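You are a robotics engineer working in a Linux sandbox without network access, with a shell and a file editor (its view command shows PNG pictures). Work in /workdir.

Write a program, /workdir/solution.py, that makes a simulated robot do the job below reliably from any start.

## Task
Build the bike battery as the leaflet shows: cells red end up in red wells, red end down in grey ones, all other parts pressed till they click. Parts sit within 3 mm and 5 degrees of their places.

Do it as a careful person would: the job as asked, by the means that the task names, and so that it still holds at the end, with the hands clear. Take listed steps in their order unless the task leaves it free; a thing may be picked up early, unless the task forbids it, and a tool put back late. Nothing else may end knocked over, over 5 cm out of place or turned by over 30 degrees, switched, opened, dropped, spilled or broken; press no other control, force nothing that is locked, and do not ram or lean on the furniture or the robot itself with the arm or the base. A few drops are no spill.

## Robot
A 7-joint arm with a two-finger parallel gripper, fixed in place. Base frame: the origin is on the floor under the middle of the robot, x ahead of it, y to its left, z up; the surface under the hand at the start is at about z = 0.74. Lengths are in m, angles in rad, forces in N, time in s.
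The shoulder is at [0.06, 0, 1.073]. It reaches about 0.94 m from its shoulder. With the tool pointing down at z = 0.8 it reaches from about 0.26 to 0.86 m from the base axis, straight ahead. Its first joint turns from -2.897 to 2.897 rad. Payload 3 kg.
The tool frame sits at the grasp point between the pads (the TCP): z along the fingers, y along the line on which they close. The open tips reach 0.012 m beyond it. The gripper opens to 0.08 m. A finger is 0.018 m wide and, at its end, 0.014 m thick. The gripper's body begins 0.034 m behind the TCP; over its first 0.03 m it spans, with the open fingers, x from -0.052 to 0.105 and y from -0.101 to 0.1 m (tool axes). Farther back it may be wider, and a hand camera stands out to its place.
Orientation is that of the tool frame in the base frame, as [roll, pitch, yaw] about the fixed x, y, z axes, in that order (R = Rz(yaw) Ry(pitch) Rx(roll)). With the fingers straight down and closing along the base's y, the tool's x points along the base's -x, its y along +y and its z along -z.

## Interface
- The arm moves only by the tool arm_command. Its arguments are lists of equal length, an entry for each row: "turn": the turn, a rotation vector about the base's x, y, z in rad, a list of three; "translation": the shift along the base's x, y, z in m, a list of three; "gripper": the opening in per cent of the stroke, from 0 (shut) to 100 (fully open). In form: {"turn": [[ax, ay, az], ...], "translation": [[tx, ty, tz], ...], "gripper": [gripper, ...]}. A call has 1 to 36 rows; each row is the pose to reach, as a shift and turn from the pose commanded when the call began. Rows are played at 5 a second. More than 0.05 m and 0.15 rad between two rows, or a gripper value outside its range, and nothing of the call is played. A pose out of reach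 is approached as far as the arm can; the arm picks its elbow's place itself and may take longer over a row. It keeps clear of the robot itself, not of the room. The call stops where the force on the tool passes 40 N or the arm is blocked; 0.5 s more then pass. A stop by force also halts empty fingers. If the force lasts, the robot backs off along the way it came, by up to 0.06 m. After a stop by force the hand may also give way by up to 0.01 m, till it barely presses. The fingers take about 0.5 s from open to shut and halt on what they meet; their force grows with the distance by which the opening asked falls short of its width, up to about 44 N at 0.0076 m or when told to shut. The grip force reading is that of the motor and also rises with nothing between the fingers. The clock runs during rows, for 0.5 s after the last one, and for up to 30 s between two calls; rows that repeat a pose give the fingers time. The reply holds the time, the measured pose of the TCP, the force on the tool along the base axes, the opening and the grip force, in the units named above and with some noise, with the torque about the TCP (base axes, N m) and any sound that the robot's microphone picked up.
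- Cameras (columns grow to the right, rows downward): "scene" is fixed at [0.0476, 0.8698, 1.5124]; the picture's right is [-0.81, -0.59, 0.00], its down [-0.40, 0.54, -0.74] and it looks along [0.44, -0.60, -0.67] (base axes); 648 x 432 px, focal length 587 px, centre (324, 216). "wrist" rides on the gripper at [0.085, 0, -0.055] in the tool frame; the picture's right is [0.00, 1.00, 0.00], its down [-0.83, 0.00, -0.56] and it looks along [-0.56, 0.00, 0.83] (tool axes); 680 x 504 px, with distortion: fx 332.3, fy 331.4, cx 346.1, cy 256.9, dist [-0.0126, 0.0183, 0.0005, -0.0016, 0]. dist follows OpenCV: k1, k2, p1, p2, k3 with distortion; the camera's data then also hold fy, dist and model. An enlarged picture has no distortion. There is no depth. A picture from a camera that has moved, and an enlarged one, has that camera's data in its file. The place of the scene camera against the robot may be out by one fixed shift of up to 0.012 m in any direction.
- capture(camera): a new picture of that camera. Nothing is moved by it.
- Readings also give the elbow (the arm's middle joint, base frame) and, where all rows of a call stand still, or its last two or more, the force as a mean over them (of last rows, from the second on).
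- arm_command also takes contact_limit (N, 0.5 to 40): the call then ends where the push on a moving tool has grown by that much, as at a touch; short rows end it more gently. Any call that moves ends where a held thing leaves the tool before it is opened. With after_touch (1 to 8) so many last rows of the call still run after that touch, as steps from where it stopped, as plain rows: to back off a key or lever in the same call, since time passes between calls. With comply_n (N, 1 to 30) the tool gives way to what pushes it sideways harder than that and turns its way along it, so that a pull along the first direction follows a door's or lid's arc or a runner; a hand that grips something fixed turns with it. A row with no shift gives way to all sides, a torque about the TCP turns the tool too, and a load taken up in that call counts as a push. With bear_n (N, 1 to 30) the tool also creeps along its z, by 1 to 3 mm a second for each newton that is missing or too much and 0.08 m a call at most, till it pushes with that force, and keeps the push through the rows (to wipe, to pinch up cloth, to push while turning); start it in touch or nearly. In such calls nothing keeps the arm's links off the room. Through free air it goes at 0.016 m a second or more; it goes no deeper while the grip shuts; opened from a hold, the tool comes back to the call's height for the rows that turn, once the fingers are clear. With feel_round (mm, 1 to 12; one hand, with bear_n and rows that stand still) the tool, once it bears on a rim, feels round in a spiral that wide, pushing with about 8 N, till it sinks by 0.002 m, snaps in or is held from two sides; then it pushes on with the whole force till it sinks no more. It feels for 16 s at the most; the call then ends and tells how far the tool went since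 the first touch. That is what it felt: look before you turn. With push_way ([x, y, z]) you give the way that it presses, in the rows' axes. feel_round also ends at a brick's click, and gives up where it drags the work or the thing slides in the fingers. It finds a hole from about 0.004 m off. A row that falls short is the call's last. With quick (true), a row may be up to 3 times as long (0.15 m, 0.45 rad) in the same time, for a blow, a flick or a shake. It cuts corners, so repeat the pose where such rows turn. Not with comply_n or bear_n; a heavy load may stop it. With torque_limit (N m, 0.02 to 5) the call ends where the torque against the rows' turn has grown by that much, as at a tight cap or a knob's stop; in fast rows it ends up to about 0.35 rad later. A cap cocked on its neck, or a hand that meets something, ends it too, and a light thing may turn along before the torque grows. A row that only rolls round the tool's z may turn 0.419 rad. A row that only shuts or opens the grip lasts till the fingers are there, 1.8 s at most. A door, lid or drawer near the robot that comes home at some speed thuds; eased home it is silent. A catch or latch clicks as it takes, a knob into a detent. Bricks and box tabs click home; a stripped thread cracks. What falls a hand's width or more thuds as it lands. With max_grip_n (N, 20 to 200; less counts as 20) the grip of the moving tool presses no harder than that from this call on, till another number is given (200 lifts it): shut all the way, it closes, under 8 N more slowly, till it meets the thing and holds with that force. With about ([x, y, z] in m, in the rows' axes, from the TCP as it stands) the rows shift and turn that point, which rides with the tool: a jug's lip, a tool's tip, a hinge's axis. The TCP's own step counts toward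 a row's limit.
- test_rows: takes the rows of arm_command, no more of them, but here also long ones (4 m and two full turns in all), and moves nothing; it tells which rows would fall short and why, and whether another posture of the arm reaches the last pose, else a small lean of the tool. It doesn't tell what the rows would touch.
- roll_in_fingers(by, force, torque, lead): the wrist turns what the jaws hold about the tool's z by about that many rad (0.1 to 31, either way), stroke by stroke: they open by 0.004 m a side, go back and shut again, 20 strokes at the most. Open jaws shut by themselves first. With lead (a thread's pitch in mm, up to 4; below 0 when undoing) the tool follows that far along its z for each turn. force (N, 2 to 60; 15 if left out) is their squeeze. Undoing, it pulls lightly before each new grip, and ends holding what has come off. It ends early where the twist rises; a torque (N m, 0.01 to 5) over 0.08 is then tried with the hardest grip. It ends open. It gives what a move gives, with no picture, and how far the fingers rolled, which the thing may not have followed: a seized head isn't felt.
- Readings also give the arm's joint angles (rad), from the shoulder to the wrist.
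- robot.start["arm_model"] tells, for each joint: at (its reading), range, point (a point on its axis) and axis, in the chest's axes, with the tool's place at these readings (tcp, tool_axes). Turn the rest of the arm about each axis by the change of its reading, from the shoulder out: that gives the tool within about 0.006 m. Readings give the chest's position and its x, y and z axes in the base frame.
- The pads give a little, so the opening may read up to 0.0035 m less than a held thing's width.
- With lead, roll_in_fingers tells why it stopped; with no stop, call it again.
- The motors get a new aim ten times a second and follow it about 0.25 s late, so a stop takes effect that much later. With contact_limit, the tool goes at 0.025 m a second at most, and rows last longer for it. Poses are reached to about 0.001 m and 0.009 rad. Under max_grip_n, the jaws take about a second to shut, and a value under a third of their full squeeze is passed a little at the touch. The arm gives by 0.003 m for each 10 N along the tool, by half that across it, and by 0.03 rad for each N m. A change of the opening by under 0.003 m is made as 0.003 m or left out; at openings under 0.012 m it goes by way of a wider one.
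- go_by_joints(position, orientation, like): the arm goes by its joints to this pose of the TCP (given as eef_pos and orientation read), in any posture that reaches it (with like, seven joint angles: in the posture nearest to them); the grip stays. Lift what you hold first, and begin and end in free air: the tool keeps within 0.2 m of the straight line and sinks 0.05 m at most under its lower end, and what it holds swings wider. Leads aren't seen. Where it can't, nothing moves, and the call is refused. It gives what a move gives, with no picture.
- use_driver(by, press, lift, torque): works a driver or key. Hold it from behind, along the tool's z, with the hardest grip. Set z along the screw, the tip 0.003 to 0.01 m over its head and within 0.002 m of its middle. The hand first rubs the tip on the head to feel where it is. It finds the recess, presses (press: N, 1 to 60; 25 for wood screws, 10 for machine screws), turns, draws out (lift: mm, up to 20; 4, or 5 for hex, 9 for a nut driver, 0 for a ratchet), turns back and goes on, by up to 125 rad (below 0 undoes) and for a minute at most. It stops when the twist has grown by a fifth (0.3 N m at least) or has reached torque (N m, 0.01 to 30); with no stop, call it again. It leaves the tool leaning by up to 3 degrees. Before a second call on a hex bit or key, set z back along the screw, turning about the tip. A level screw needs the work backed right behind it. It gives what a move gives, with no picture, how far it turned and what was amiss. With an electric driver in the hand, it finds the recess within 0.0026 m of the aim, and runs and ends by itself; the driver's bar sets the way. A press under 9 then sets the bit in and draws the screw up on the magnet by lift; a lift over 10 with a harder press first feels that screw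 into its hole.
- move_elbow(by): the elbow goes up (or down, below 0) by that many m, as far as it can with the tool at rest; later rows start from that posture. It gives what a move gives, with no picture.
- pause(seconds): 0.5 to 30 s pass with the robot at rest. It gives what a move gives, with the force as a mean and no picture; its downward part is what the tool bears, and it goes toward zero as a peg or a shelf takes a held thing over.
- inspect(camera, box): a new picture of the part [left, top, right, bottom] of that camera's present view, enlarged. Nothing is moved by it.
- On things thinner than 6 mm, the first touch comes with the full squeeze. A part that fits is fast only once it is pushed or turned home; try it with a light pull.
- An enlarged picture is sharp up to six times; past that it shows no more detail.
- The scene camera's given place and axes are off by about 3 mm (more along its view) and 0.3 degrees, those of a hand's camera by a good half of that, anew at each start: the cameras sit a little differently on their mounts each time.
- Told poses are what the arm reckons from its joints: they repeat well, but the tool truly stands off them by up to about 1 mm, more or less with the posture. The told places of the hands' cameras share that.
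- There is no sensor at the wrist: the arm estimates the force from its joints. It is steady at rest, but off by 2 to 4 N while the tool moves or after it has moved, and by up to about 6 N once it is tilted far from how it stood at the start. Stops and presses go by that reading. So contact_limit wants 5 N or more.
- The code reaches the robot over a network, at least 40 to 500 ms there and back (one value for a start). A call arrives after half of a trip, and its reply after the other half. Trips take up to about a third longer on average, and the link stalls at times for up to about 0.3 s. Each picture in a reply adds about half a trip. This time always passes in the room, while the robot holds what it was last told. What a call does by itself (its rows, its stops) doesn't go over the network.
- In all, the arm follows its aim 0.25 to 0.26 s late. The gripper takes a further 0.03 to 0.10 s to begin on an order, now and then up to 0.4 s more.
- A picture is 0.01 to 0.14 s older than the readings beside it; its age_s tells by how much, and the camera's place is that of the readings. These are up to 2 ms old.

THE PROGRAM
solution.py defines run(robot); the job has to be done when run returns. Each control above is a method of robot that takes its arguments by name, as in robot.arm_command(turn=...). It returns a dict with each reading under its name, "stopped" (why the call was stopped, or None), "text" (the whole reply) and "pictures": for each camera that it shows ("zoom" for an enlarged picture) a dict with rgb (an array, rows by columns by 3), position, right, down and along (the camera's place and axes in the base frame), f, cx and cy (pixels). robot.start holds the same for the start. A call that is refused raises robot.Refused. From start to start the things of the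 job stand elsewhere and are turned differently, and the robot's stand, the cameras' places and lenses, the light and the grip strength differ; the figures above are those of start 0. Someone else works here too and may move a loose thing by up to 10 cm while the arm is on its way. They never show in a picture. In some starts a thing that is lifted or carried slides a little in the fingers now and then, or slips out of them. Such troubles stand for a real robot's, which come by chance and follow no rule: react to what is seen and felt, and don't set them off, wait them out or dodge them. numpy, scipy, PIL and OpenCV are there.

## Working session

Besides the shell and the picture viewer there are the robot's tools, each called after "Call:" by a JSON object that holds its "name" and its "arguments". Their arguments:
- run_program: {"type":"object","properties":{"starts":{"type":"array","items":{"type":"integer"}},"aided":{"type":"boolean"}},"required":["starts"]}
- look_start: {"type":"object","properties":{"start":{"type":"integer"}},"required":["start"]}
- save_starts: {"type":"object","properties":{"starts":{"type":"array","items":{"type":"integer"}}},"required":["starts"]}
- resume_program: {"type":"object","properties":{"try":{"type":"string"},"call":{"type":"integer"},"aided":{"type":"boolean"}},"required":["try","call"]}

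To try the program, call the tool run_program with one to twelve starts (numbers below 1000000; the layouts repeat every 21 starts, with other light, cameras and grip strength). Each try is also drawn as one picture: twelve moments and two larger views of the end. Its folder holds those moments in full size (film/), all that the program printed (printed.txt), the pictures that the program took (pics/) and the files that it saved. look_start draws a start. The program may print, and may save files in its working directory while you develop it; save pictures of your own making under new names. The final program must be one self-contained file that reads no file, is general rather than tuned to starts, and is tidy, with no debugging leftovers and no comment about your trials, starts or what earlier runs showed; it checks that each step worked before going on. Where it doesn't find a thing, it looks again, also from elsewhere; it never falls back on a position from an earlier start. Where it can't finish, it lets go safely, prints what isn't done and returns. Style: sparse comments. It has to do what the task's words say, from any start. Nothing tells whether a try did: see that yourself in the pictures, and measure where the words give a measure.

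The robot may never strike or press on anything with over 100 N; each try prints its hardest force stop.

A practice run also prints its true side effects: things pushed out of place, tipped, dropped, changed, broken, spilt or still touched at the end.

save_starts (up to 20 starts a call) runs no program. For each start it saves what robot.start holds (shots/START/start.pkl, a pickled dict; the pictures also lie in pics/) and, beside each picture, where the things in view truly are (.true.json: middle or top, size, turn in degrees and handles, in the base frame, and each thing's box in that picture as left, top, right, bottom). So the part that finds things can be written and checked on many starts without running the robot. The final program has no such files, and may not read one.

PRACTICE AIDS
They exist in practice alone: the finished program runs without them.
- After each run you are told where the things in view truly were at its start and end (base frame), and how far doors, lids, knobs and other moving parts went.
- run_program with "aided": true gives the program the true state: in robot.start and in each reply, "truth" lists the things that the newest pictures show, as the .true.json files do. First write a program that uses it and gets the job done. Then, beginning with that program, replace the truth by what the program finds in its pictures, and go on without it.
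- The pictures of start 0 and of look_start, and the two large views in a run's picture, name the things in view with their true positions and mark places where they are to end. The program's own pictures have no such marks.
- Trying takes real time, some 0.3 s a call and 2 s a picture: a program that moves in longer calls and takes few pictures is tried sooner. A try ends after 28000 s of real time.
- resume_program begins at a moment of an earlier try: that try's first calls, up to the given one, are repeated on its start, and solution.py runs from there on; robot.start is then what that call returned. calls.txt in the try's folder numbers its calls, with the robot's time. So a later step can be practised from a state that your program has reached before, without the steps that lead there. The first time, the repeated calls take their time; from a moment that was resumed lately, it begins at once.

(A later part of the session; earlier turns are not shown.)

```bash
cd /workdir && cat src/01_base.py src/04_things.py src/05_arm.py src/06_world.py
```

```text
"""Builds the spare bike battery: cells, bridges, control board, fuse, socket cap and cover."""
import contextlib
import copy
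import itertools

import cv2
import numpy as np
from scipy import ndimage
from scipy.spatial import ConvexHull
from scipy.spatial.transform import Rotation

MM = 0.001
DEG = np.pi / 180
X, Y, Z = np.eye(3)
CIRCLE = np.array([(np.cos(a), np.sin(a), 0) for a in np.arange(31) * 0.2])


class Trouble(Exception):
    """A step did not work out."""


# ---------------------------------------------------------------- poses

def unit(v):
    return v / np.linalg.norm(v)


def pose(R=None, p=(0, 0, 0)):
    T = np.eye(4)
    if R is not None:
        T[:3, :3] = R
    T[:3, 3] = p
    return T


def shift(*p):
    return pose(None, p[0] if len(p) == 1 else p)


def turn(vector):
    return pose(cv2.Rodrigues(np.asarray(vector, float))[0])


def turn_of(T):
    return Rotation.from_matrix(T[:3, :3]).as_rotvec()


def inv(T):
    return pose(T[:3, :3].T, -T[:3, :3].T @ T[:3, 3])


def apply(T, points):
    return points @ T[:3, :3].T + T[:3, 3]


def frame(y, z, p=(0, 0, 0)):
    z = unit(np.asarray(z, float))
    y = unit(y - z * (y @ z))
    return pose(np.stack([np.cross(y, z), y, z], 1), p)


def heading(angle):
    return np.array([np.cos(angle), np.sin(angle), 0.0])


def apart(A, B):
    return np.linalg.norm(A[:3, 3] - B[:3, 3]), np.linalg.norm(turn_of(inv(A) @ B))


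def nudged(T, x):
    """T shifted by x[:3] and turned about its own origin by x[3:], both in the outer axes."""
    return pose(turn(x[3:])[:3, :3] @ T[:3, :3], T[:3, 3] + x[:3])


def between(A, B, k):
    return nudged(A, k * np.r_[B[:3, 3] - A[:3, 3], turn_of(B @ inv(A))])


def ramp(v, low, high):
    return np.clip((v - low) / (high - low), 0, 1)


# ---------------------------------------------------------------- the things (sizes in mm)

class Kind:
    """A sort of thing: its shape, and the (pitch, roll) in degrees at which it can lie or lean, the stable ones first."""

    def __init__(self, name, solids, boxes, rests=((0, 0),), round_=False, stable=1, sign=None):
        self.name, self.solids, self.boxes, self.round = name, solids, boxes, round_
        self.points = np.vstack([s.points for s in solids])
        self.middle = (self.points.min(0) + self.points.max(0)) / 2
        self.radius = np.linalg.norm(self.points - self.middle, axis=1).max()
        self.grain = max(3 * MM, self.radius / 18)
        self.rests = [self.resting(turn(X * pitch * DEG) @ turn(Y * roll * DEG)) for pitch, roll in rests]
        self.stable = self.rests[:stable]
        self.marks = {}
        chance = np.random.default_rng(0)
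        for solid in solids:
            if solid.colour not in (None, "any"):
                points = solid.middle + 0.85 * (chance.uniform(solid.points.min(0), solid.points.max(0), (200, 3)) - solid.middle)
                points = points[solid.depth(points) > 0][:30]
                self.marks[solid.colour] = np.vstack([self.marks.get(solid.colour, points[:0]), points])
        self.colour = next(iter(self.marks))
        self.sign = sign or self.colour

    def showing(self, colour, eye):
        """Which of a colour's marks an eye, given in the thing's axes, sees on that colour."""
        entries = np.array([solid.cuts(eye, self.marks[colour], 0) for solid in self.solids])
        return np.array([solid.colour == colour for solid in self.solids])[entries.argmin(0)]

    def resting(self, R, height=0.0):
        """The pose, turned by R, in which it lies at that height with its middle over the origin."""
        return shift(*-apply(R, self.middle)[:2], height - apply(R, self.points)[:, 2].min()) @ R


def cover_shell():
    points = block((71.9, 166.7, 100), (0, 0, 39.9), rounded=5.5).points
    points[:, 2] = np.maximum(points[:, 2], 0)
    return Solid(points, "dark")


# The case's axes: x across, y towards the charging socket, z up from the table.
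BENCH = (-0.207, -0.687, 0), (0.52, 0.66, 0.11)
WELLS = [((2 * row - 1) * 19, (column - 2) * 26, (row + column) % 2 == 0) for column in range(5) for row in (1, 0)]
CASE = Kind("case",
            [drum([(24.06, 21), (24.06, 38)], [(x, y)], "red" if red else None) for x, y, red in WELLS]
            + [block((57, 17.5, 16), (0, -79, 20))],
            Boxes.spanning((-56, 56, -156.5, 132.5, 0, 6), (-35, 35, -155, 131, 0, 10), (-47, 47, -143, 119, 0, 12),
                           (-39, 39, -134, 110, 0, 14), (-33, 33, -92, 68, 0, 19), (-31, 31, -64, 64, 0, 38),
                           (-29, 29, -88, -85, 0, 28), (-29, 29, -73, -70, 0, 28), (-17, 17, -121, -109, 0, 28), (-7, 7, 84, 98, 0, 24)))
RIMS = [Solid(s.points) for s in CASE.solids] + [drum([(22.85, 37.95), (22.85, 38)], [(x, y)], "rim") for x, y, _ in WELLS]
LANDMARKS = RIMS[:10] + RIMS[11:] + [block((57.1, 17.1, 16.2), (0, -78.95, 20.1), "white"),
                                     block((111.6, 288.8, 6), (0, -12, 3), "any"),
                                     block((93.8, 261.8, 12), (0, -12, 6)), block((34, 12, 16), (0, -115, 20))]
CELL = Kind("cell",
            [drum([(15.8, -32.4), (18.1, -31.3), (18.1, 18.2)], colour="teal"),
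             drum([(18.3, 18.2), (18.3, 30.7), (15.8, 31.9)], colour="red"),
             drum([(14.3, -32.5), (14.3, -32.2)], colour="any"), drum([(7.9, 31.7), (7.9, 32.5)], colour="any")],
            Boxes.spanning((-9, 9, -5.5, 5.5, -32.5, 32.5), (-5.5, 5.5, -9, 9, -32.5, 32.5)),
            [(0, a) for a in (0, 90, 180, 27, 52, 70, 110, 128, 153)], True, 3)
BRIDGE = Kind("bridge",
              [drum([(24.4, 0), (24.4, 6.2)], [(0, y)], "orange") for y in (-19, 19)]
              + [drum([(24.4, 6.2), (24.4, 9.9), (23.6, 10.3)], [(0, -19), (0, 19)], "orange"),
                 block((17.6, 11.9, 14), (0, 0, 16.05), "orange", 1.2)],
              Boxes.spanning((-12, 12, -26, 26, 0, 10), (-8, 8, -31, 31, 0, 10), (-9, 9, -6, 6, 10, 23.1)),
              [(0, 0), (0, 104), (180, 0), (152, 0), (0, 85), (0, 135), (0, 35), (25, 0), (55, 0), (30, 100)], stable=3)
BOARD = Kind("control board",
             [block((1.5, 50, 42), (0, 0, 34.9), "board"), block((10, 50, 14), (0, 0, 7), "board")]
             + [block((4.25, 47.9, 18.9), (x, 0, 45.4), "steel", 0.4) for x in (-2.87, 2.87)],
             Boxes.spanning((-5, 5, -25, 25, 0, 56)),
             [(0, 0), (0, 90), (90, 0), (0, 180), (0, 65), (0, 115), (0, 30), (0, 150), (30, 90), (60, 90)], stable=2, sign="green")
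BOARD_BAND = Kind("green band", [block((1.5, 50, 22), (0, 0, 25), "green")], Boxes.spanning((-1, 1, -25, 25, 14, 36)),
                  list(itertools.product((0, 22, -22, 45, -45), (90, 68, 45))))
FUSE = Kind("fuse",
            [block((9, 29.2, 21), (0, 0, 10.5), "yellow", 1.2)] + [block((1, 8, 12.5), (0, y, -6.25), "metal") for y in (-8, 8)],
            Boxes.spanning((-4.5, 4.5, -14.6, 14.6, 0, 21), (-0.5, 0.5, -12, 12, -12.5, 0)),
            [(0, 90), (90, 0), (0, 180), (0, 0), (0, 55), (0, 125), (35, 90)])
CAP = Kind("socket cap", [drum([(19.9, 0), (19.9, 16.3), (17.5, 17.6)], colour="blue")],
           Boxes.spanning((-10, 10, -6, 6, 0, 17.6), (-6, 6, -10, 10, 0, 17.6)),
           [(0, 0), (0, 90), (0, 45)], True, 2)
COVER = Kind("cover",
             [cover_shell(), block((11.5, 70, 20), (0, 0, 96), "dark", 2)]
             + [block((0.4, 109.9, 34), (x, 0, 47.4), "label") for x in (-36.1, 36.1)],
             Boxes.spanning((-36, 36, -83.5, 83.5, 0, 90), (-6, 6, -35, 35, 90, 106)),
             [(0, 0), (0, 90), (0, 22), (0, 45), (0, 68), (0, 112), (0, 150), (18, 0), (40, 0), (90, 0), (15, 90), (35, 90)], stable=2)
COVER_WALLS = Boxes.spanning((-36, -33, -83, 83, 0, 90), (33, 36, -83, 83, 0, 90), (-36, 36, -83, 83, 87, 90))
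TRAY = Kind("tray", [block((84, 232, 24), (0, 0, 12), "white")], Boxes.spanning((-42, 42, -116, 116, 0, 24), margin=0.5))
STAND = Kind("board stand",
             [block((107, 70, 8), (0, 0, 4), "wood")]
             + [block(size, (x + s * dx, s * dy, 15)) for x in (-31.5, 31.5) for s in (-1, 1)
                for size, dx, dy in (((6, 64, 14), 9, 0), ((24, 6, 14), 0, 29))],
             Boxes.spanning((-53.5, 53.5, -35, 35, 0, 8), (19.5, 43.5, -32, 32, 8, 22), (-43.5, -19.5, -32, 32, 8, 22)))
LEAFLET = Kind("leaflet", [block((2, 420, 306), (1, 0, 153), "paper")],
               Boxes.join([Boxes.spanning((0, 150, -210, 210, -60, 45), margin=0.5),
                           Boxes.spanning((0, 150, -210, 210, 50, 306), margin=6)]),
               [(0, 27.3)])
FURNITURE = (LEAFLET, TRAY, STAND)
SOCKETS = {(CELL, TRAY): 4, (CELL, CASE): 13.5, (BOARD, STAND): 8, (FUSE, STAND): 8, (CAP, CASE): 14.5}


class Place:
    """Where a part belongs, with the heights over that where it hovers, enters its seat and is surely inside."""

    def __init__(self, name, kind, T, lift, entry, play):
        self.name, self.kind, self.T = name, kind, T
        self.lift, self.entry, self.play = lift * MM, entry * MM, play * MM
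        self.thing = None

    def fill(self, thing):
        thing.T, thing.placed, self.thing = self.T, True, thing


def places(case):
    """All places, in the leaflet's order."""
    def at(x, y, z, R=turn(Z * np.pi / 2)):
        return case @ shift(np.array([x, y, z]) * MM) @ R

    return [*(Place("a cell, red end up", CELL, at(x, y, 46), 70, 26, 12) for x, y, red in WELLS if red),
            *(Place("a cell, red end down", CELL, at(x, y, 46, turn(X * np.pi)), 70, 26, 12) for x, y, red in WELLS if not red),
            *(Place("a bridge", BRIDGE, at(0, y, 73.2), 25, 6, 3.3) for x, y, _ in WELLS if x > 0),
            Place("the control board", BOARD, at(0, -79, 14), 30, 14, 7),
            Place("the fuse", FUSE, at(0, -115, 28), 25, 12.5, 7.5),
            Place("the socket cap", CAP, at(0, 91, 13), 25, 11, 4.5),
            Place("the cover", COVER, at(0, -12, 13.6, np.eye(4)), 92, 80, 5.5)]


def facing(thing, place):
    """1 for a thing that stands the way up that a place wants, -1 if it is upside down, 0 if it lies."""
    return round(thing.T[2, 2] * place.T[2, 2])


class Thing:
    def __init__(self, kind, T):
        self.kind, self.T = kind, T
        self.placed = False
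        self.level = False

    def boxes(self):
        return self.kind.boxes.at(self.T)

    def middle(self):
        return apply(self.T, self.kind.middle)


# ---------------------------------------------------------------- moving and looking

class Arm:
    """The robot's controls, in terms of poses."""

    def __init__(self, robot):
        self.robot = robot
        self.kin = Kinematics(robot.start)
        self.correction = np.eye(4)
        self.skews, self.learning = [], True
        self.clicks = 0
        self.gains = None
        self.lens = View(robot.start["pictures"]["wrist"])
        self.read(robot.start)
        self.aim = self.T
        self.opening = STROKE

    def read(self, reply):
        self.reply = reply
        self.T = pose(Rotation.from_euler("xyz", reply["orientation"]).as_matrix(), reply["eef_pos"])
        self.q = np.array(reply["joint angles"])
        self.width = reply["gripper_width"]
        self.force = np.array(reply.get("mean force", reply["wrist_force"]))
        self.stopped = reply["stopped"]
        self.clicks += any(sound in reply["text"].partition("heard:")[2] for sound in ("snap", "click"))

    def rows(self, poses):
        return dict(translation=[(T[:3, 3] - self.aim[:3, 3]).tolist() for T in poses],
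                    turn=[turn_of(T @ inv(self.aim)).tolist() for T in poses],
                    gripper=[float(np.clip(100 * self.opening / STROKE, 0, 100))] * len(poses))

    def play(self, poses, loaded=False, **options):
        """Runs through the poses. False if the arm was stopped or fell short."""
        while poses:
            count = 1
            while count < min(36, len(poses)) and apart(self.aim, poses[count])[1] < 2.6:
                count += 1
            chunk, poses = poses[:count], poses[count:]
            self.read(self.robot.arm_command(**self.rows(chunk), **options))
            off, turned = apart(self.T, chunk[-1])
            if self.stopped or not loaded and (off > 3 * MM or turned > 2 * DEG):
                self.aim = self.T
                return False
            self.aim = chunk[-1]
        return True

    def straight(self, T, step=0.03, hold=0, **options):
        far, turned = apart(self.aim, T)
        count = int(max(1, np.ceil(far / step), np.ceil(turned / 0.12)))
        return self.play([between(self.aim, T, (i + 1) / count) for i in range(count)] + [T] * hold, **options)

    def settle(self, T):
        """Takes out what the arm falls short of a pose by."""
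        for _ in range(2):
            far, turned = apart(self.T, T)
            if far < 0.4 * MM and turned < 0.3 * DEG:
                break
            self.aim = self.T
            self.play([between(self.T, T, 0.7)])
        self.aim = self.T

    def along(self, path, step=0.04):
        """Follows a densely sampled path, easing in and out."""
        cost = np.cumsum([0] + [max(far / step, turned / 0.13) for far, turned in map(apart, path, path[1:])])
        count = int(np.ceil(cost[-1])) + 2
        pace = np.minimum(np.minimum(np.arange(count), np.arange(count)[::-1]) + 1, 2)
        marks = np.interp(np.cumsum(pace) / pace.sum() * cost[-1], cost, np.arange(len(path)))
        first = np.minimum(marks.astype(int), len(path) - 2)
        return self.play([between(path[i], path[i + 1], m - i) for i, m in zip(first, marks)])

    def by_joints(self, T, q):
        try:
            self.read(self.robot.go_by_joints(position=T[:3, 3].tolist(), like=q.tolist(),
                                              orientation=Rotation.from_matrix(T[:3, :3]).as_euler("xyz").tolist()))
        except self.robot.Refused:
            return False
        far, turned = apart(self.T, T)
        there = far < 3 * MM and turned < 2 * DEG
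        self.aim = T if there else self.T
        return there and not self.stopped

    def rise(self):
        """Takes the hand and the elbow up, out of a cramped posture."""
        self.straight(shift(0, 0, 0.06) @ self.aim, step=0.02)
        self.read(self.robot.move_elbow(by=0.3))
        self.aim = self.T

    def set_opening(self, opening, rows=2):
        self.opening = opening
        return self.play([self.aim] * rows, loaded=True)

    def view(self, picture):
        """The camera's given pose differs from the tool's reading by a fixed skew, which is taken out."""
        if self.gains is None:
            self.gains = balance(picture["rgb"])
        view = View(picture, self.gains)
        if self.learning:
            seat = self.T @ MOUNT
            self.skews.append(np.r_[seat[:3, 3] - view.given[:3, 3], turn_of(seat @ inv(view.given))])
        view.width = self.width
        return self.corrected(view)

    def corrected(self, view):
        view.told = nudged(view.given, np.mean(self.skews, 0))
        view.T, view.hand = view.told @ self.correction, view.told @ inv(MOUNT)
        view.hidden = [(finger_solids(view.width), view.hand)]
        return view

    def capture(self):
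        return self.view(self.robot.capture(camera="wrist")["pictures"]["wrist"])

    def camera(self, T):
        """The view that the wrist camera would have with the tool at T, without its picture."""
        view = copy.copy(self.lens)
        view.T = T @ MOUNT @ self.correction
        view.hidden = [(finger_solids(self.width), T)]
        return view

    def zoom(self, points, border=0.015):
        """An enlarged picture of the given points and a border round them."""
        camera = self.camera(self.T)
        pixels = camera.project(points)
        low, high = pixels.min(0), pixels.max(0)
        room = high - low + 2 * border * camera.f[0] / max(camera.depth(points).mean(), 0.05)
        half = np.clip((room / camera.size).max(), 0.2, 1) * camera.size / 2
        middle = np.clip((low + high) / 2, half, camera.size - half)
        box = np.clip(np.r_[middle - half, middle + half].round(), 0, np.tile(camera.size, 2))
        return self.view(self.robot.inspect(camera="wrist", box=[int(b) for b in box])["pictures"]["zoom"])


LEVELS = [(0, 0), (0.025, 0), (0.05, 0), (0.05, 0.04), (0.075, 0), (0.075, 0.05), (0.1, 0), (0.1, 0.06), (0.135, 0), (0.135, 0.06),
          (0.18, 0.06), (0.1, 0.14), (0.25, 0.14)]


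class Room:
    """What stands on the table, and ways for the arm between it."""

    def __init__(self, arm):
        self.arm, self.kin = arm, arm.kin
        self.table = 0.74
        self.things = []
        self.walls = []
        self.held = None
        self.in_hand = np.eye(4)

    def set_top(self, corners):
        """Takes the table's outline, and spreads points over it."""
        self.edges = ConvexHull(corners[:, :2]).equations
        low, high = corners.min(0), corners.max(0)
        grid = np.array(list(itertools.product(np.arange(low[0], high[0], 0.025), np.arange(low[1], high[1], 0.025), [self.table])))
        self.surface = grid[(self.inland(grid) > 0.02) & (np.linalg.norm(grid - self.kin.shoulder, axis=1) < 0.85)]

    def inland(self, points):
        """How far points lie from the table's edge."""
        return -(points[..., :2] @ self.edges[:, :2].T + self.edges[:, 2]).max(-1)

    def obstacles(self, but=()):
        return Boxes.join([t.boxes() for t in self.things if t is not self.held and t not in but] + self.walls)

    def gaps(self, boxes, poses, obstacles, table=True):
        """The free room round the boxes at each of the poses."""
        if len(poses) > 300:
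            return np.concatenate([self.gaps(boxes, poses[k:k + 300], obstacles, table) for k in range(0, len(poses), 300)])
        placed = boxes.at(poses)
        gaps = placed.gaps(obstacles)
        if table:
            gaps = np.minimum(gaps, placed.lowest() - placed.margin - self.table)
        return gaps.reshape(-1, len(boxes.middle)).min(1)

    def arm_gaps(self, q, obstacles, fingers):
        forearm, wrist, tool = self.kin.frames(q)
        gaps = np.minimum(self.gaps(FOREARM, forearm, obstacles), self.gaps(WRIST, wrist, obstacles))
        return gaps if fingers is None else np.minimum(gaps, self.gaps(Boxes.join([PALM, fingers]), tool, obstacles))

    def load(self):
        """The fingers and what they hold."""
        arm = self.arm
        if self.held is None:
            return finger_boxes(min(arm.width, arm.opening), max(arm.width, arm.opening))
        return Boxes.join([finger_boxes(arm.width), self.held.kind.boxes.at(self.in_hand)])

    def way_out(self):
        """The lift that frees a thing just gripped. It goes aslant where another part overhangs the thing."""
        load, obstacles = self.load(), self.obstacles()

        def gap(way, among, first=0.25):
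            return load.at([shift(k * way) @ self.arm.T for k in np.linspace(first, 1, 6)]).gaps(among).min()

        up = next((height for height in (0.045, 0.07, 0.1) if gap(height * Z, obstacles, 1) > -2 * MM), 0.045) * Z
        if gap(up, obstacles.some(obstacles.lowest() > self.table + 0.05)) > 0:
            return up
        aslant = max(up + 0.025 * CIRCLE, key=lambda way: gap(way, obstacles))
        return aslant if gap(aslant, obstacles) > -MM else up

    def raised(self, q, up, back):
        T = self.kin.frames(q)[2, 0]
        inward = unit((self.kin.shoulder - T[:3, 3]) * (1, 1, 0))
        return q if up == back == 0 else self.kin.solve(shift(up * Z + back * inward) @ T, q)

    def headroom(self, tool):
        """How far the hand and its load are above the height of any loose thing."""
        tops = [t.boxes().highest().max() for t in self.things if t.kind in GRIPS and not t.placed and t is not self.held]
        return Boxes.join([PALM, self.load()]).at(tool).lowest().min() - max(tops + [self.table + 0.025]) - 0.018

    def route(self, goal):
        """Postures to pass on the way to a goal posture: the lowest way that keeps well clear of everything."""
        start, obstacles, load = self.arm.q, self.obstacles(), self.load()
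        heights = [self.headroom(T) for T in self.kin.frames([start, goal])[2]]
        ends = np.clip(self.arm_gaps([start, goal], obstacles, load), -1, 0.025) - 0.002
        best, best_gap = None, -1
        for level, back in LEVELS:
            stops = [self.raised(q, max(0, level - z), back) for q, z in zip((start, goal), heights)]
            if stops[0] is None or stops[1] is None:
                continue
            stops = [start] + stops + [goal]
            path = self.through(stops, 0.04)
            places = self.kin.frames(path)[2, :, :3, 3]
            wanted = np.min([np.full(len(path), 0.023)]
                            + [e + 0.15 * np.linalg.norm(places - places[k], axis=1) for e, k in zip(ends, (0, -1))], 0)
            gap = min((self.arm_gaps(path, obstacles, load) - wanted).min(),
                      self.headroom(self.kin.frames(self.through(stops[1:3], 0.08))[2]) + 0.008)
            if gap >= 0:
                return stops
            if gap > best_gap:
                best, best_gap = stops, gap
        return best if best_gap > -0.012 else None

    @staticmethod
    def through(stops, step):
        legs = [np.linspace(a, b, int(np.abs(b - a).max() / step) + 2)[1:] for a, b in zip(stops, stops[1:])]
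        return np.vstack([stops[0]] + legs)

    def travel(self, T, q=None):
        """Goes to a pose and posture. In rows the elbow drifts as the wrist swings, so wide swings go by the joints."""
        arm = self.arm
        q = self.kin.solve(T) if q is None else q
        if q is None:
            raise Trouble("a pose is out of reach")
        by_joints = np.abs(q - arm.q)[[4, 6]] @ (1, 0.25) > 1.1
        for attempt in range(4):
            stops = self.route(q)
            if stops is None:
                arm.rise()
                continue
            if by_joints:
                there = all(arm.by_joints(self.kin.frames(s)[2, 0], s) for s in stops[1:])
            else:
                there = arm.along([arm.aim, *self.kin.frames(self.through(stops, 0.02)[1:])[2]])
            note('way', attempt, by_joints, there, stops, arm.q)
            if arm.stopped:
                raise Trouble(f"the arm was stopped on its way ({arm.stopped})")
            if there and (attempt > 1 or by_joints or np.abs(arm.q - q)[3:].max() < 0.25):
                return
            by_joints = not by_joints
        raise Trouble("no way to a pose was found")

    def viewpoint(self, eye, target, down):
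        """A tool pose and posture from which the camera looks from near the eye at the target."""
        obstacles, load = self.obstacles(), self.load()
        inward = unit((self.kin.shoulder - eye) * (1, 1, 0))
        for back in np.arange(0, 0.4, 0.04):
            found = []
            for roll in np.arange(-180, 180, 15) * DEG:
                at = eye + back * inward * (1 if np.hypot(*eye[:2]) > 0.45 else -1)
                T = frame(down, target - at, at) @ turn(Z * roll) @ inv(MOUNT)
                q = self.kin.solve(T)
                if q is not None and T[2, 2] < -0.4 and self.arm_gaps(q, obstacles, load)[0] > 0.025:
                    found.append((self.kin.strain(q) + 0.5 * roll ** 2, T, q))
            found = [f for f in found if f[0] < 2]
            if found:
                return min(found, key=lambda f: f[0])[1:]
        raise Trouble("no place to look from")
```

```bash
cd /workdir && cat src/08_plan.py
```

```text
# ---------------------------------------------------------------- planning grips

class Grip:
    """The tool's pose in a thing's axes. `fits` tells whether the thing can be put in its place with it."""

    def __init__(self, T, width, cost=0.0, fits=True, least=None):
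        self.T, self.width, self.cost, self.fits = T, width, cost, fits
        self.least = (least or width) - 3.7 * MM


def grips_at(point, back, close, lean, width, cost, fits=True, aside=0.0):
    """Both ways round of a grip whose hand leans from `back` about the closing line; the point is in mm."""
    side = np.cross(close, back) * np.sign(lean)
    z = -(back * np.cos(lean * DEG) + side * abs(np.sin(lean * DEG)))
    return [Grip(frame(s * close, z, (point + aside * side) * MM), width * MM, cost, fits) for s in (1, -1)]


def tip_reach(lean):
    """How far, in mm, the fingertips reach beyond the TCP in a direction that far from their own."""
    s, c = abs(np.sin(lean * DEG)), abs(np.cos(lean * DEG))
    return max(7.5 * s + 12 * c, 9.5 * (s + c))


def rough_grips(point, closings, distances=(1, 6, 9.5, 12), cost=2):
    """Grips from all round, good for laying a thing down elsewhere."""
    return [g for close, width in closings for angle in np.arange(0, 360, 22.5) * DEG for away in distances
            for back in [apply(turn(close * angle), np.roll(close, 1))]
            for g in grips_at(point + away * back, back, close, 0, width, cost + away / 20, False)]


def clears(kind, grip):
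    """Whether the open hand comes to a grip without meeting the thing itself."""
    way = [grip.T @ shift(0, 0, -k) for k in np.arange(0, 0.04, 0.004)]
    fingers = finger_boxes(grip.width + 0.006, grip.width + 0.016).at(way)
    return min(PALM.at(grip.T).gaps(kind.boxes).min(), fingers.gaps(COVER_WALLS if kind is COVER else kind.boxes).min()) > 0


def make_grips():
    leans = np.arange(-90, 91, 15)
    slight = leans[np.abs(leans) <= 45]
    cell = [g for end in (Z, -Z) for lean in (0, 10, 20, 30, 38, 45, 60, 75, 90)
            for depth, aside in ((7, 0), (14, 0), (12, 6.5), (22, 6.5), (32, 6.5)) if lean >= 45 or not aside
            for g in grips_at(end * (32.5 - depth), end, Y, lean, 18, lean / 60 + aside / 20 + abs(depth - 12) / 50, True, aside)]
    cell += [g for lean in (-30, -15, 0, 15, 30) for g in grips_at(X * 6.5, X, Z, lean, 65, 2, False)]
    bridge = [g for lean in leans[np.abs(leans) <= 60] for close, width, cost in ((Y, 12, 0), (X, 18, 0.6))
              for g in grips_at(Z * (11.4 + tip_reach(lean)), Z, close, lean, width, cost + abs(lean) / 30, True,
                                5 * abs(np.sin(lean * DEG)))]
    bridge += rough_grips(Z * 8, ((X, 24.4),), (1, 6, 9.5)) + rough_grips(Z * 5, ((Y, 62.4),)) + rough_grips(Z * 11.5, ((Z, 23.1),))
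    bridge += [g for lean in (68, 78, 90) for s in (1, -1) for close, width in ((Y, 12), (X, 18)) for aside in (6, 9, 11.5)
               for g in grips_at(Z * (11.4 + tip_reach(lean)), Z, close, s * lean, width, 2 + aside / 20, False, aside)]
    board = [g for lean in slight for height in (48, 54) for g in grips_at(Z * height, Z, Y, lean, 50, abs(lean) / 30 + height / 30)]
    board += [g for lean in (45, 60, 75) for s in (1, -1) for g in grips_at(Z * 45, Z, Y, s * lean, 50, 4, True, 10.4)]
    board += [g for lean in slight for g in grips_at(Z * 48, Z, X, lean, 10, 3 + abs(lean) / 30)]
    board += rough_grips(Z * 28, ((Y, 50), (Z, 56))) + rough_grips(Z * 46, ((X, 10),), (1, 12)) + rough_grips(Z * 7, ((X, 10),), (1, 12))
    fuse = [g for lean in leans for g in grips_at(Z * 15, Z, Y, lean, 29.2, abs(lean) / 90)]
    fuse += [g for lean in (45, 50, 55, 60, 67, 75, 90) for s in (1, -1) for height in (16, 20.5)
             for g in grips_at(Z * height, Z, Y, s * lean, 29.2, lean / 90 + height / 10 - 1, True, 10.8)]
    fuse += rough_grips(Z * 10.5, ((X, 9), (Y, 29.2))) + rough_grips(Z * 4.25, ((Z, 33.5),), cost=5)
    cap = [g for lean in np.r_[0:30:7.5, 30:61:15] for extra in (4, 6.5)
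           for g in grips_at(Z * (extra + tip_reach(lean)), Z, Y, lean, 19.9, lean / 40 + extra / 10, True, 4 * np.sin(lean * DEG))]
    cap += rough_grips(Z * 8.8, ((Y, 19.9), (Z, 17.6)))
    cover = [g for lean in (-15, 0, 15) for g in grips_at(Z * (91.3 + tip_reach(lean)), Z, X, lean, 11.5, abs(lean) / 15)]
    cover += [g for lean in leans for aside in (0, 4, 7)
              for g in grips_at(Z * (91.3 + tip_reach(lean)), Z, Y, lean, 70, 1 + aside / 10, False, aside)]
    cover += [g for end in (-1, 1) for lean in (-55, -45, -30, 30, 45, 55) for aside in (-8, 0, 8)
              for g in grips_at(np.array([0, end * 82, 4]), -Z, Y, lean, 3, 2, False, aside)]
    found = {CELL: cell, BRIDGE: bridge, BOARD: board, FUSE: fuse, CAP: cap, COVER: cover}
    return {kind: [g for g in grips if clears(kind, g)] for kind, grips in found.items()}


GRIPS = make_grips()
DRAGS = [g for along in (-45, 0, 45) for angle in np.arange(0, 360, 30) * DEG for lean in (0, 20, 40)
         for close in [np.array([0, np.cos(angle), np.sin(angle)])] for up in (X, -X)
         for g in grips_at(up * (37 + tip_reach(lean)) + Y * along + Z * 45, up, close, lean, 34, lean / 40 + abs(along) / 30, False)]
PRESSES = {kind: [g for lean, aside in ((0, 0), (15, -4), (-15, -4), (30, -0.5), (-30, -0.5))
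                  for g in grips_at(Z * (kind.points[:, 2].max() / MM + tip_reach(lean)), Z, Y, lean, 0, abs(lean) / 15, True, aside)]
           for kind in GRIPS}
ASKEW = {BRIDGE: (12, 24), FUSE: (12,)}
SIDES = ((0.008, 0.0), (0.005, 0.1), (0.003, 0.4), (0.0017, 1.0))
BACK = 0.045
HOP = 3


def twins(kind, T):
    """The poses in which a thing looks the same as in T."""
    if kind.round:
        if abs(T[2, 2]) < 0.97:
            T = frame(np.cross(Z, T[:3, 2]), T[:3, 2], T[:3, 3])
        return np.array([T @ turn(Z * a * DEG) for a in range(0, 360, 15)])
    return np.array([T, T @ turn(Z * np.pi)])


def costs(holds):
    return np.array([h.cost for h in holds])


def tightness(gaps, ample):
    return np.where(gaps > 0, ramp(gaps, ample, 0) ** 2, np.inf)


class Hold:
    """A grip on a thing at a pose, with the arm's posture and the opening that there is room for."""

    def __init__(self, cost, grip=None, T=None, q=None, opening=None):
        self.cost, self.grip, self.T, self.q, self.opening = cost, grip, T, q, opening
        self.home = False
        self.fall = np.eye(4)

    @property
    def tool(self):
        return self.T @ self.grip.T


class Planner:
    def __init__(self, room):
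        self.room, self.kin = room, room.kin
        self.failed = []
        self.reserved = []

    def holds(self, poses, grips, but=(), lift=0.05, sides=SIDES, squeeze=0.0):
        """For each grip the best hold on a thing that is at one of the poses. `squeeze` narrows the safety margins."""
        room, best = self.room, [Hold(np.inf)] * len(grips)
        obstacles = room.obstacles(but)
        obstacles = obstacles.some(obstacles.distance(poses[:, :3, 3]).min(0) < 0.45)
        obstacles.margin = obstacles.margin - squeeze
        tools = (poses[:, None] @ np.array([g.T for g in grips])).reshape(-1, 4, 4)
        width = np.tile([g.width for g in grips], len(poses))
        cost = np.where(tools[:, 2, 2] < 0.05, 0.6 * (1 + tools[:, 2, 2]), np.inf)
        opening = np.zeros(len(tools))
        cost[np.isfinite(cost)] += tightness(room.gaps(PALM, tools[np.isfinite(cost)], obstacles), 0.012)
        for w in np.unique(width):
            left = np.flatnonzero(np.isfinite(cost) & (width == w))
            left = left[room.gaps(finger_boxes(w), tools[left], Boxes.spanning()) > 0]
            extra = np.full(len(tools), np.inf)
            for side, price in sides:
                wide = min(w + 2 * side, STROKE)
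                left = left[extra[left] > price]
                gaps = [room.gaps(finger_boxes(w, wide), tools[left] @ shift(0, 0, -k), obstacles, False) for k in (0, 0.02)]
                offer = price + tightness(np.min(gaps, 0), 0.003)
                better = offer < extra[left]
                extra[left[better]], opening[left[better]] = offer[better], wide
            cost[width == w] += extra[width == w]
        left = np.flatnonzero(np.isfinite(cost))
        q = np.full((len(tools), 7), np.nan)
        q[left] = self.kin.solve_all(tools[left])
        left = left[np.isfinite(q[left, 0])]
        cost[left] += self.kin.strain(q[left]) + tightness(room.arm_gaps(q[left], obstacles, None), 0.02)
        left = left[np.isfinite(cost[left])]
        for moved in (tools[left] @ shift(0, 0, -BACK), shift(0, 0, lift / 2) @ tools[left], shift(0, 0, lift) @ tools[left]):
            cost[left] += np.where(room.gaps(PALM, moved, obstacles) > 0, 0, np.inf)
        for k in sorted(left, key=lambda k: cost[k]):
            number = k % len(grips)
            if cost[k] < best[number].cost:
                total = cost[k] + self.access(tools[k], q[k], lift)
                if total < best[number].cost:
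                    best[number] = Hold(total, grips[number], poses[k // len(grips)], q[k], opening[k])
        return best

    def access(self, tool, q, lift):
        """The cost of coming to a pose from behind and from above; it grows where that has failed more than once."""
        ways = [[shift(0, 0, up) @ T for up in (0, 0.04, 0.08)] for T in (tool @ shift(0, 0, -BACK), shift(0, 0, lift) @ tool)]
        failures = sum(far < 0.015 and turned < 20 * DEG for far, turned in (apart(tool, T) for T in self.failed))
        return max((np.inf, 3, 1, 0)[self.kin.follows(q, way)] for way in ways) + 3 * max(failures - 1, 0) ** 2

    def picks(self, thing, but=()):
        """Holds on a thing where it is. A small thing may be taken askew: the fingers turn it as they close."""
        kind, grips = thing.kind, GRIPS[thing.kind]
        best = self.holds(twins(kind, thing.T), grips, [thing, *but])
        for angle in ASKEW.get(kind, ()) if thing.level else ():
            turned = [shift(thing.middle()) @ turn(Z * a * DEG) @ shift(-thing.middle()) @ thing.T for a in (angle, -angle)]
            others = self.holds(np.vstack([twins(kind, T) for T in turned]), grips, [thing, *but], sides=SIDES[:1])
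            for hold in (h for h in others if h.grip):
                hold.cost += 1 + angle / 12 if hold.grip.width < 0.04 else np.inf
            best = [min(pair, key=lambda h: h.cost) for pair in zip(best, others)]
        return best

    def homes(self, thing, place, grips, but=()):
        holds = self.holds(twins(thing.kind, place.T), grips, [thing, *but], place.lift)
        for hold in holds:
            hold.home = True
        return [h if g.fits else Hold(np.inf) for h, g in zip(holds, grips)]

    def spots(self, thing, rest):
        """Poses on free parts of the table: two in easy reach and one nearby. The flat fuse may also lie on the empty tray."""
        room, kind = self.room, thing.kind
        poses = np.array([shift(p) for p in room.surface]) @ rest
        taken = Boxes.join([room.obstacles([thing])] + self.reserved)
        free = kind.boxes.at(poses).gaps(taken, 0.11).reshape(len(poses), -1).min(1)
        inside = room.inland(room.surface[:, None] + apply(rest, kind.points[::7]) * (1, 1, 0)).min(1)
        reach = np.linalg.norm((room.surface - self.kin.shoulder)[:, :2], axis=1)
        merit = free + 1.6 * np.minimum(inside, 0.05) + 0.4 * np.minimum(inside, 0.18) - 0.6 * np.maximum(np.abs(reach - 0.55) - 0.09, 0)
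        merit[(free < 0.012) | (inside < 0.015)] = -np.inf
        found = []
        for pull, room_round in ((0.25, 0.06), (0.03, 0.15), (0.03, 0)):
            if np.isfinite(merit.max()):
                best = (merit - pull * np.linalg.norm(room.surface - thing.middle(), axis=1)).argmax()
                found.append(poses[best])
                merit[np.linalg.norm(room.surface - room.surface[best], axis=1) < room_round] = -np.inf
        if kind is FUSE:
            found += [shift(apply(t.T, np.array([0, y, 0.024]))) @ rest for t in room.things if t.kind is TRAY for y in (-0.07, 0.07)]
        return found

    def rests(self, thing):
        """Poses in which the thing can be laid down."""
        kind = thing.kind
        return [T for rest in kind.stable for yaw in range(0, 360 if abs(rest[2, 2]) < 0.99 else 30 if kind.round else 180, 30)
                for T in self.spots(thing, turn(Z * yaw * DEG) @ rest)]

    def risk(self, thing, T):
        """The cost of carrying a thing to a pose: the way's length, the nearness of the table's edge and, if it is parked, of the case."""
        room, points = self.room, apply(T, thing.kind.points)
        way = np.linalg.norm(apply(T, thing.kind.middle) - thing.middle())
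        crowding = ramp(room.things[0].boxes().distance(points).min(), 0.1, 0.02) if self.reserved else 0
        return 2 * way + 2 * ramp(room.inland(points).min(), 0.18, 0.02) + 2 * crowding

    def tipped(self, thing, T, grips):
        """Holds that let go of a thing while it stands on an edge, from where it drops into the pose T."""
        kind, points = thing.kind, apply(T, thing.kind.points)
        low = points[points[:, 2] < points[:, 2].min() + MM]
        axes = [unit(axis * (1, 1, 0)) for axis in T[:3, :3].T if abs(axis[2]) < 0.5]
        if kind.round:
            axes = [heading(a * DEG) for a in range(0, 180, 30)] if abs(T[2, 2]) > 0.99 else axes[:1]
        found = [[Hold(np.inf)] * len(grips)]
        for axis in axes + [-a for a in axes]:
            edge = low[(low @ np.cross(axis, Z)).argmax()]
            arm = edge - apply(T, kind.middle)
            angle = min(np.arctan2(arm @ np.cross(axis, Z), -arm[2]) - 12 * DEG, 32 * DEG)
            if angle > 15 * DEG:
                tip = shift(edge) @ turn(axis * angle) @ shift(-edge)
                tip = shift(0, 0, edge[2] - apply(tip, points)[:, 2].min()) @ tip
                found.append(self.holds(twins(kind, tip @ T), grips, [thing]))
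                for hold in found[-1]:
                    hold.cost, hold.fall = hold.cost + 2, inv(tip)
        return [min(holds, key=lambda h: h.cost) for holds in zip(*found)]

    def move(self, thing, place, held=None, park=False):
        """The next move towards a place: its cost, a hold on the thing where it is and one where it goes."""
        grips = GRIPS[thing.kind] + ([held] if held else [])
        price = np.array([g.cost for g in grips])
        here = [Hold(0 if g is held else np.inf) for g in grips] if held else self.picks(thing)
        best = np.inf, None, None
        if not np.isfinite(costs(here).min()):
            return best
        there = self.homes(thing, place, grips)
        home = costs(there) + price
        if not park:
            k = (costs(here) + home).argmin()
            best = costs(here)[k] + home[k], here[k], there[k]
        rests = self.rests(thing) if best[0] > 2 * HOP and (park or np.isfinite(home.min())) else []
        if not rests:
            return best
        holds = [self.holds(twins(thing.kind, T), grips, [thing]) for T in rests]
        up = np.array([costs(h) for h in holds])
        for tip in (False, True):
            useful = np.flatnonzero(np.isfinite(np.vstack([costs(here), up])).any(0))
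            for row, T in zip(holds, rests if tip else ()):
                for k, hold in zip(useful, self.tipped(thing, T, [grips[k] for k in useful])):
                    row[k] = min(row[k], hold, key=lambda h: h.cost)
            down = np.array([costs(h) + self.risk(thing, T) for h, T in zip(holds, rests)])
            left = np.minimum((up + home).min(1), 20 if park else np.inf)
            for _ in range(3):
                left = np.minimum(left, (up + price + (down + left[:, None]).min(0)).min(1) + HOP)
            total = costs(here) + price + down + left[:, None] + HOP
            r, k = np.unravel_index(total.argmin(), total.shape)
            if total[r, k] < best[0]:
                best = total[r, k], here[k], holds[r][k]
            if np.isfinite(best[0]) or thing.kind in (CELL, COVER):
                break
        return best

    def aside(self, thing, grip):
        """A hold that sets a held thing down anywhere: on one of its faces if that can be done, else as it is held; or None."""
        holds = [self.holds(twins(thing.kind, T), [grip], [thing])[0] for T in self.rests(thing)]
        if not np.isfinite(costs(holds).min(initial=np.inf)):
            R = pose((self.room.arm.T @ inv(grip.T))[:3, :3])
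            fingers = finger_boxes(grip.width).at(R @ grip.T).lowest().min() - apply(R, thing.kind.points)[:, 2].min()
            holds = [self.holds(T[None], [grip], [thing])[0] for yaw in range(0, 360, 45)
                     for T in self.spots(thing, thing.kind.resting(turn(Z * yaw * DEG) @ R, max(0, 0.002 - fingers)))]
        return min((h for h in holds if h.grip), key=lambda h: h.cost + self.risk(thing, h.T), default=None)

    def lying_in(self, place):
        """The loose things that lie in a place or in the way down to it."""
        shaft = place.kind.boxes.at([shift(0, 0, k * place.lift) @ place.T for k in (0, 0.5, 1)])
        return [t for t in self.room.things if t.kind in GRIPS and not t.placed and t.boxes().gaps(shaft).min() < 0.5 * MM]

    def blockers(self, thing, place):
        """The fewest loose things that must go before a thing can be put in its place. Reserves the room that this takes."""
        def easiest(gone):
            ends = self.picks(thing, gone), self.homes(thing, place, GRIPS[thing.kind], gone)
            return [min(holds, key=lambda h: h.cost) for holds in ends]

        def possible(gone):
            return np.isfinite(costs(easiest(gone)).sum())

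        def distance(other):
            return other.boxes().distance(np.array([thing.middle(), place.T[:3, 3]])).min()

        gone = sorted((t for t in self.room.things if t.kind in GRIPS and not t.placed and t is not thing and distance(t) < 0.3),
                      key=distance, reverse=True)
        if not possible(gone):
            return []
        for other in list(gone):
            if possible([t for t in gone if t is not other]):
                gone.remove(other)
        for hold in easiest(gone) if gone else ():
            forearm, wrist, tool = self.kin.frames(hold.q)[:, 0]
            hand = Boxes.join([PALM, finger_boxes(hold.grip.width, hold.opening)])
            way = [tool, tool @ shift(0, 0, -BACK), shift(0, 0, place.lift) @ tool]
            self.reserved += [FOREARM.at(forearm), WRIST.at(wrist), hand.at(way)]
        return gone

    def snatch(self, thing):
        """A hold on the middle or the high end of a thing in a tight spot, or None. The fingers may turn it as they close."""
        points, grips = apply(thing.T, thing.kind.points), []
        narrowest = np.ptp(thing.kind.points, axis=0).min()
        top = points[points[:, 2] > points[:, 2].max() - 0.012].mean(0)
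        spots = [(thing.middle(), short, 0) for short in (0, 5, 9)]
        spots += [(top, short, 2) for short in (0, 3, 6) if top[2] > thing.middle()[2] + 0.012]
        for yaw, lean, tilt in itertools.product(range(0, 360, 15), (0, -10, 10, -20, 20, -40, 40), (0, -10, 10, -20, 20)):
            R = frame(heading(yaw * DEG), -Z) @ turn(X * tilt * DEG) @ turn(Y * lean * DEG)
            across = points @ R[:3, 1]
            width = np.ceil(np.ptp(across) / 0.002) * 0.002
            square = np.abs(R[:3, 1] @ thing.T[:3, 2]) if thing.kind.round else np.abs(R[:3, 1] @ thing.T[:3, :3]).max()
            for (spot, short, price), aside in itertools.product(spots, (0, -5, 5)) if width < 0.075 else ():
                cost = price + abs(lean) / 40 + abs(tilt) / 15 + abs(aside) / 5 + short / 10 + 12 * min(square, 1 - square)
                T = shift(spot) @ R @ shift(aside * MM, (across.min() + across.max()) / 2 - spot @ R[:3, 1], -short * MM)
                grips.append(Grip(inv(thing.T) @ T, width, cost, False, narrowest))
        for squeeze in (0, MM, 2 * MM):
            holds = [h for h in self.holds(thing.T[None], grips, [thing], squeeze=squeeze) if h.grip]
            if holds:
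                return min(holds, key=lambda h: h.cost + h.grip.cost)
        return None

    def drag(self, thing):
        """Holds at both ends of a short slide over the table that brings the lying cover to where it can be taken."""
        room, middle = self.room, thing.middle()
        grips = [g for g in DRAGS if (thing.T @ g.T)[2, 2] < 0]
        here = self.holds(thing.T[None], grips, [thing], sides=SIDES[-1:])
        obstacles = room.obstacles([thing])
        least = min(thing.boxes().gaps(obstacles).min(), 0.006) - 0.001
        slides = [(far + 0.05 * abs(angle), shift(middle + far * heading(way)) @ turn(Z * angle) @ shift(-middle) @ thing.T)
                  for far in (0.02, 0.04, 0.07, 0.1, 0.14) for way in np.arange(0, 360, 30) * DEG
                  for angle in np.array([0, -20, 20, -40, 40]) * DEG]
        best = np.inf, None, None
        for length, T in sorted(slides, key=lambda s: s[0]):
            path = [between(thing.T, T, k) for k in np.linspace(0.2, 1, 5)]
            if 30 * length > best[0] or thing.kind.boxes.at(path).gaps(obstacles).min() < least:
                continue
            ease = np.sort(costs(self.holds(T[None], GRIPS[thing.kind], [thing])) + [g.cost for g in GRIPS[thing.kind]])[1]
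            if 30 * length + ease < best[0] and room.inland(apply(T, thing.kind.points)).min() > 0.01:
                there = self.holds(T[None], grips, [thing], sides=SIDES[-1:])
                total = costs(here) + costs(there) + [g.cost for g in grips] + 30 * length + ease
                if total.min() < best[0]:
                    best = total.min(), here[total.argmin()], there[total.argmin()]
        return best[1:]
```

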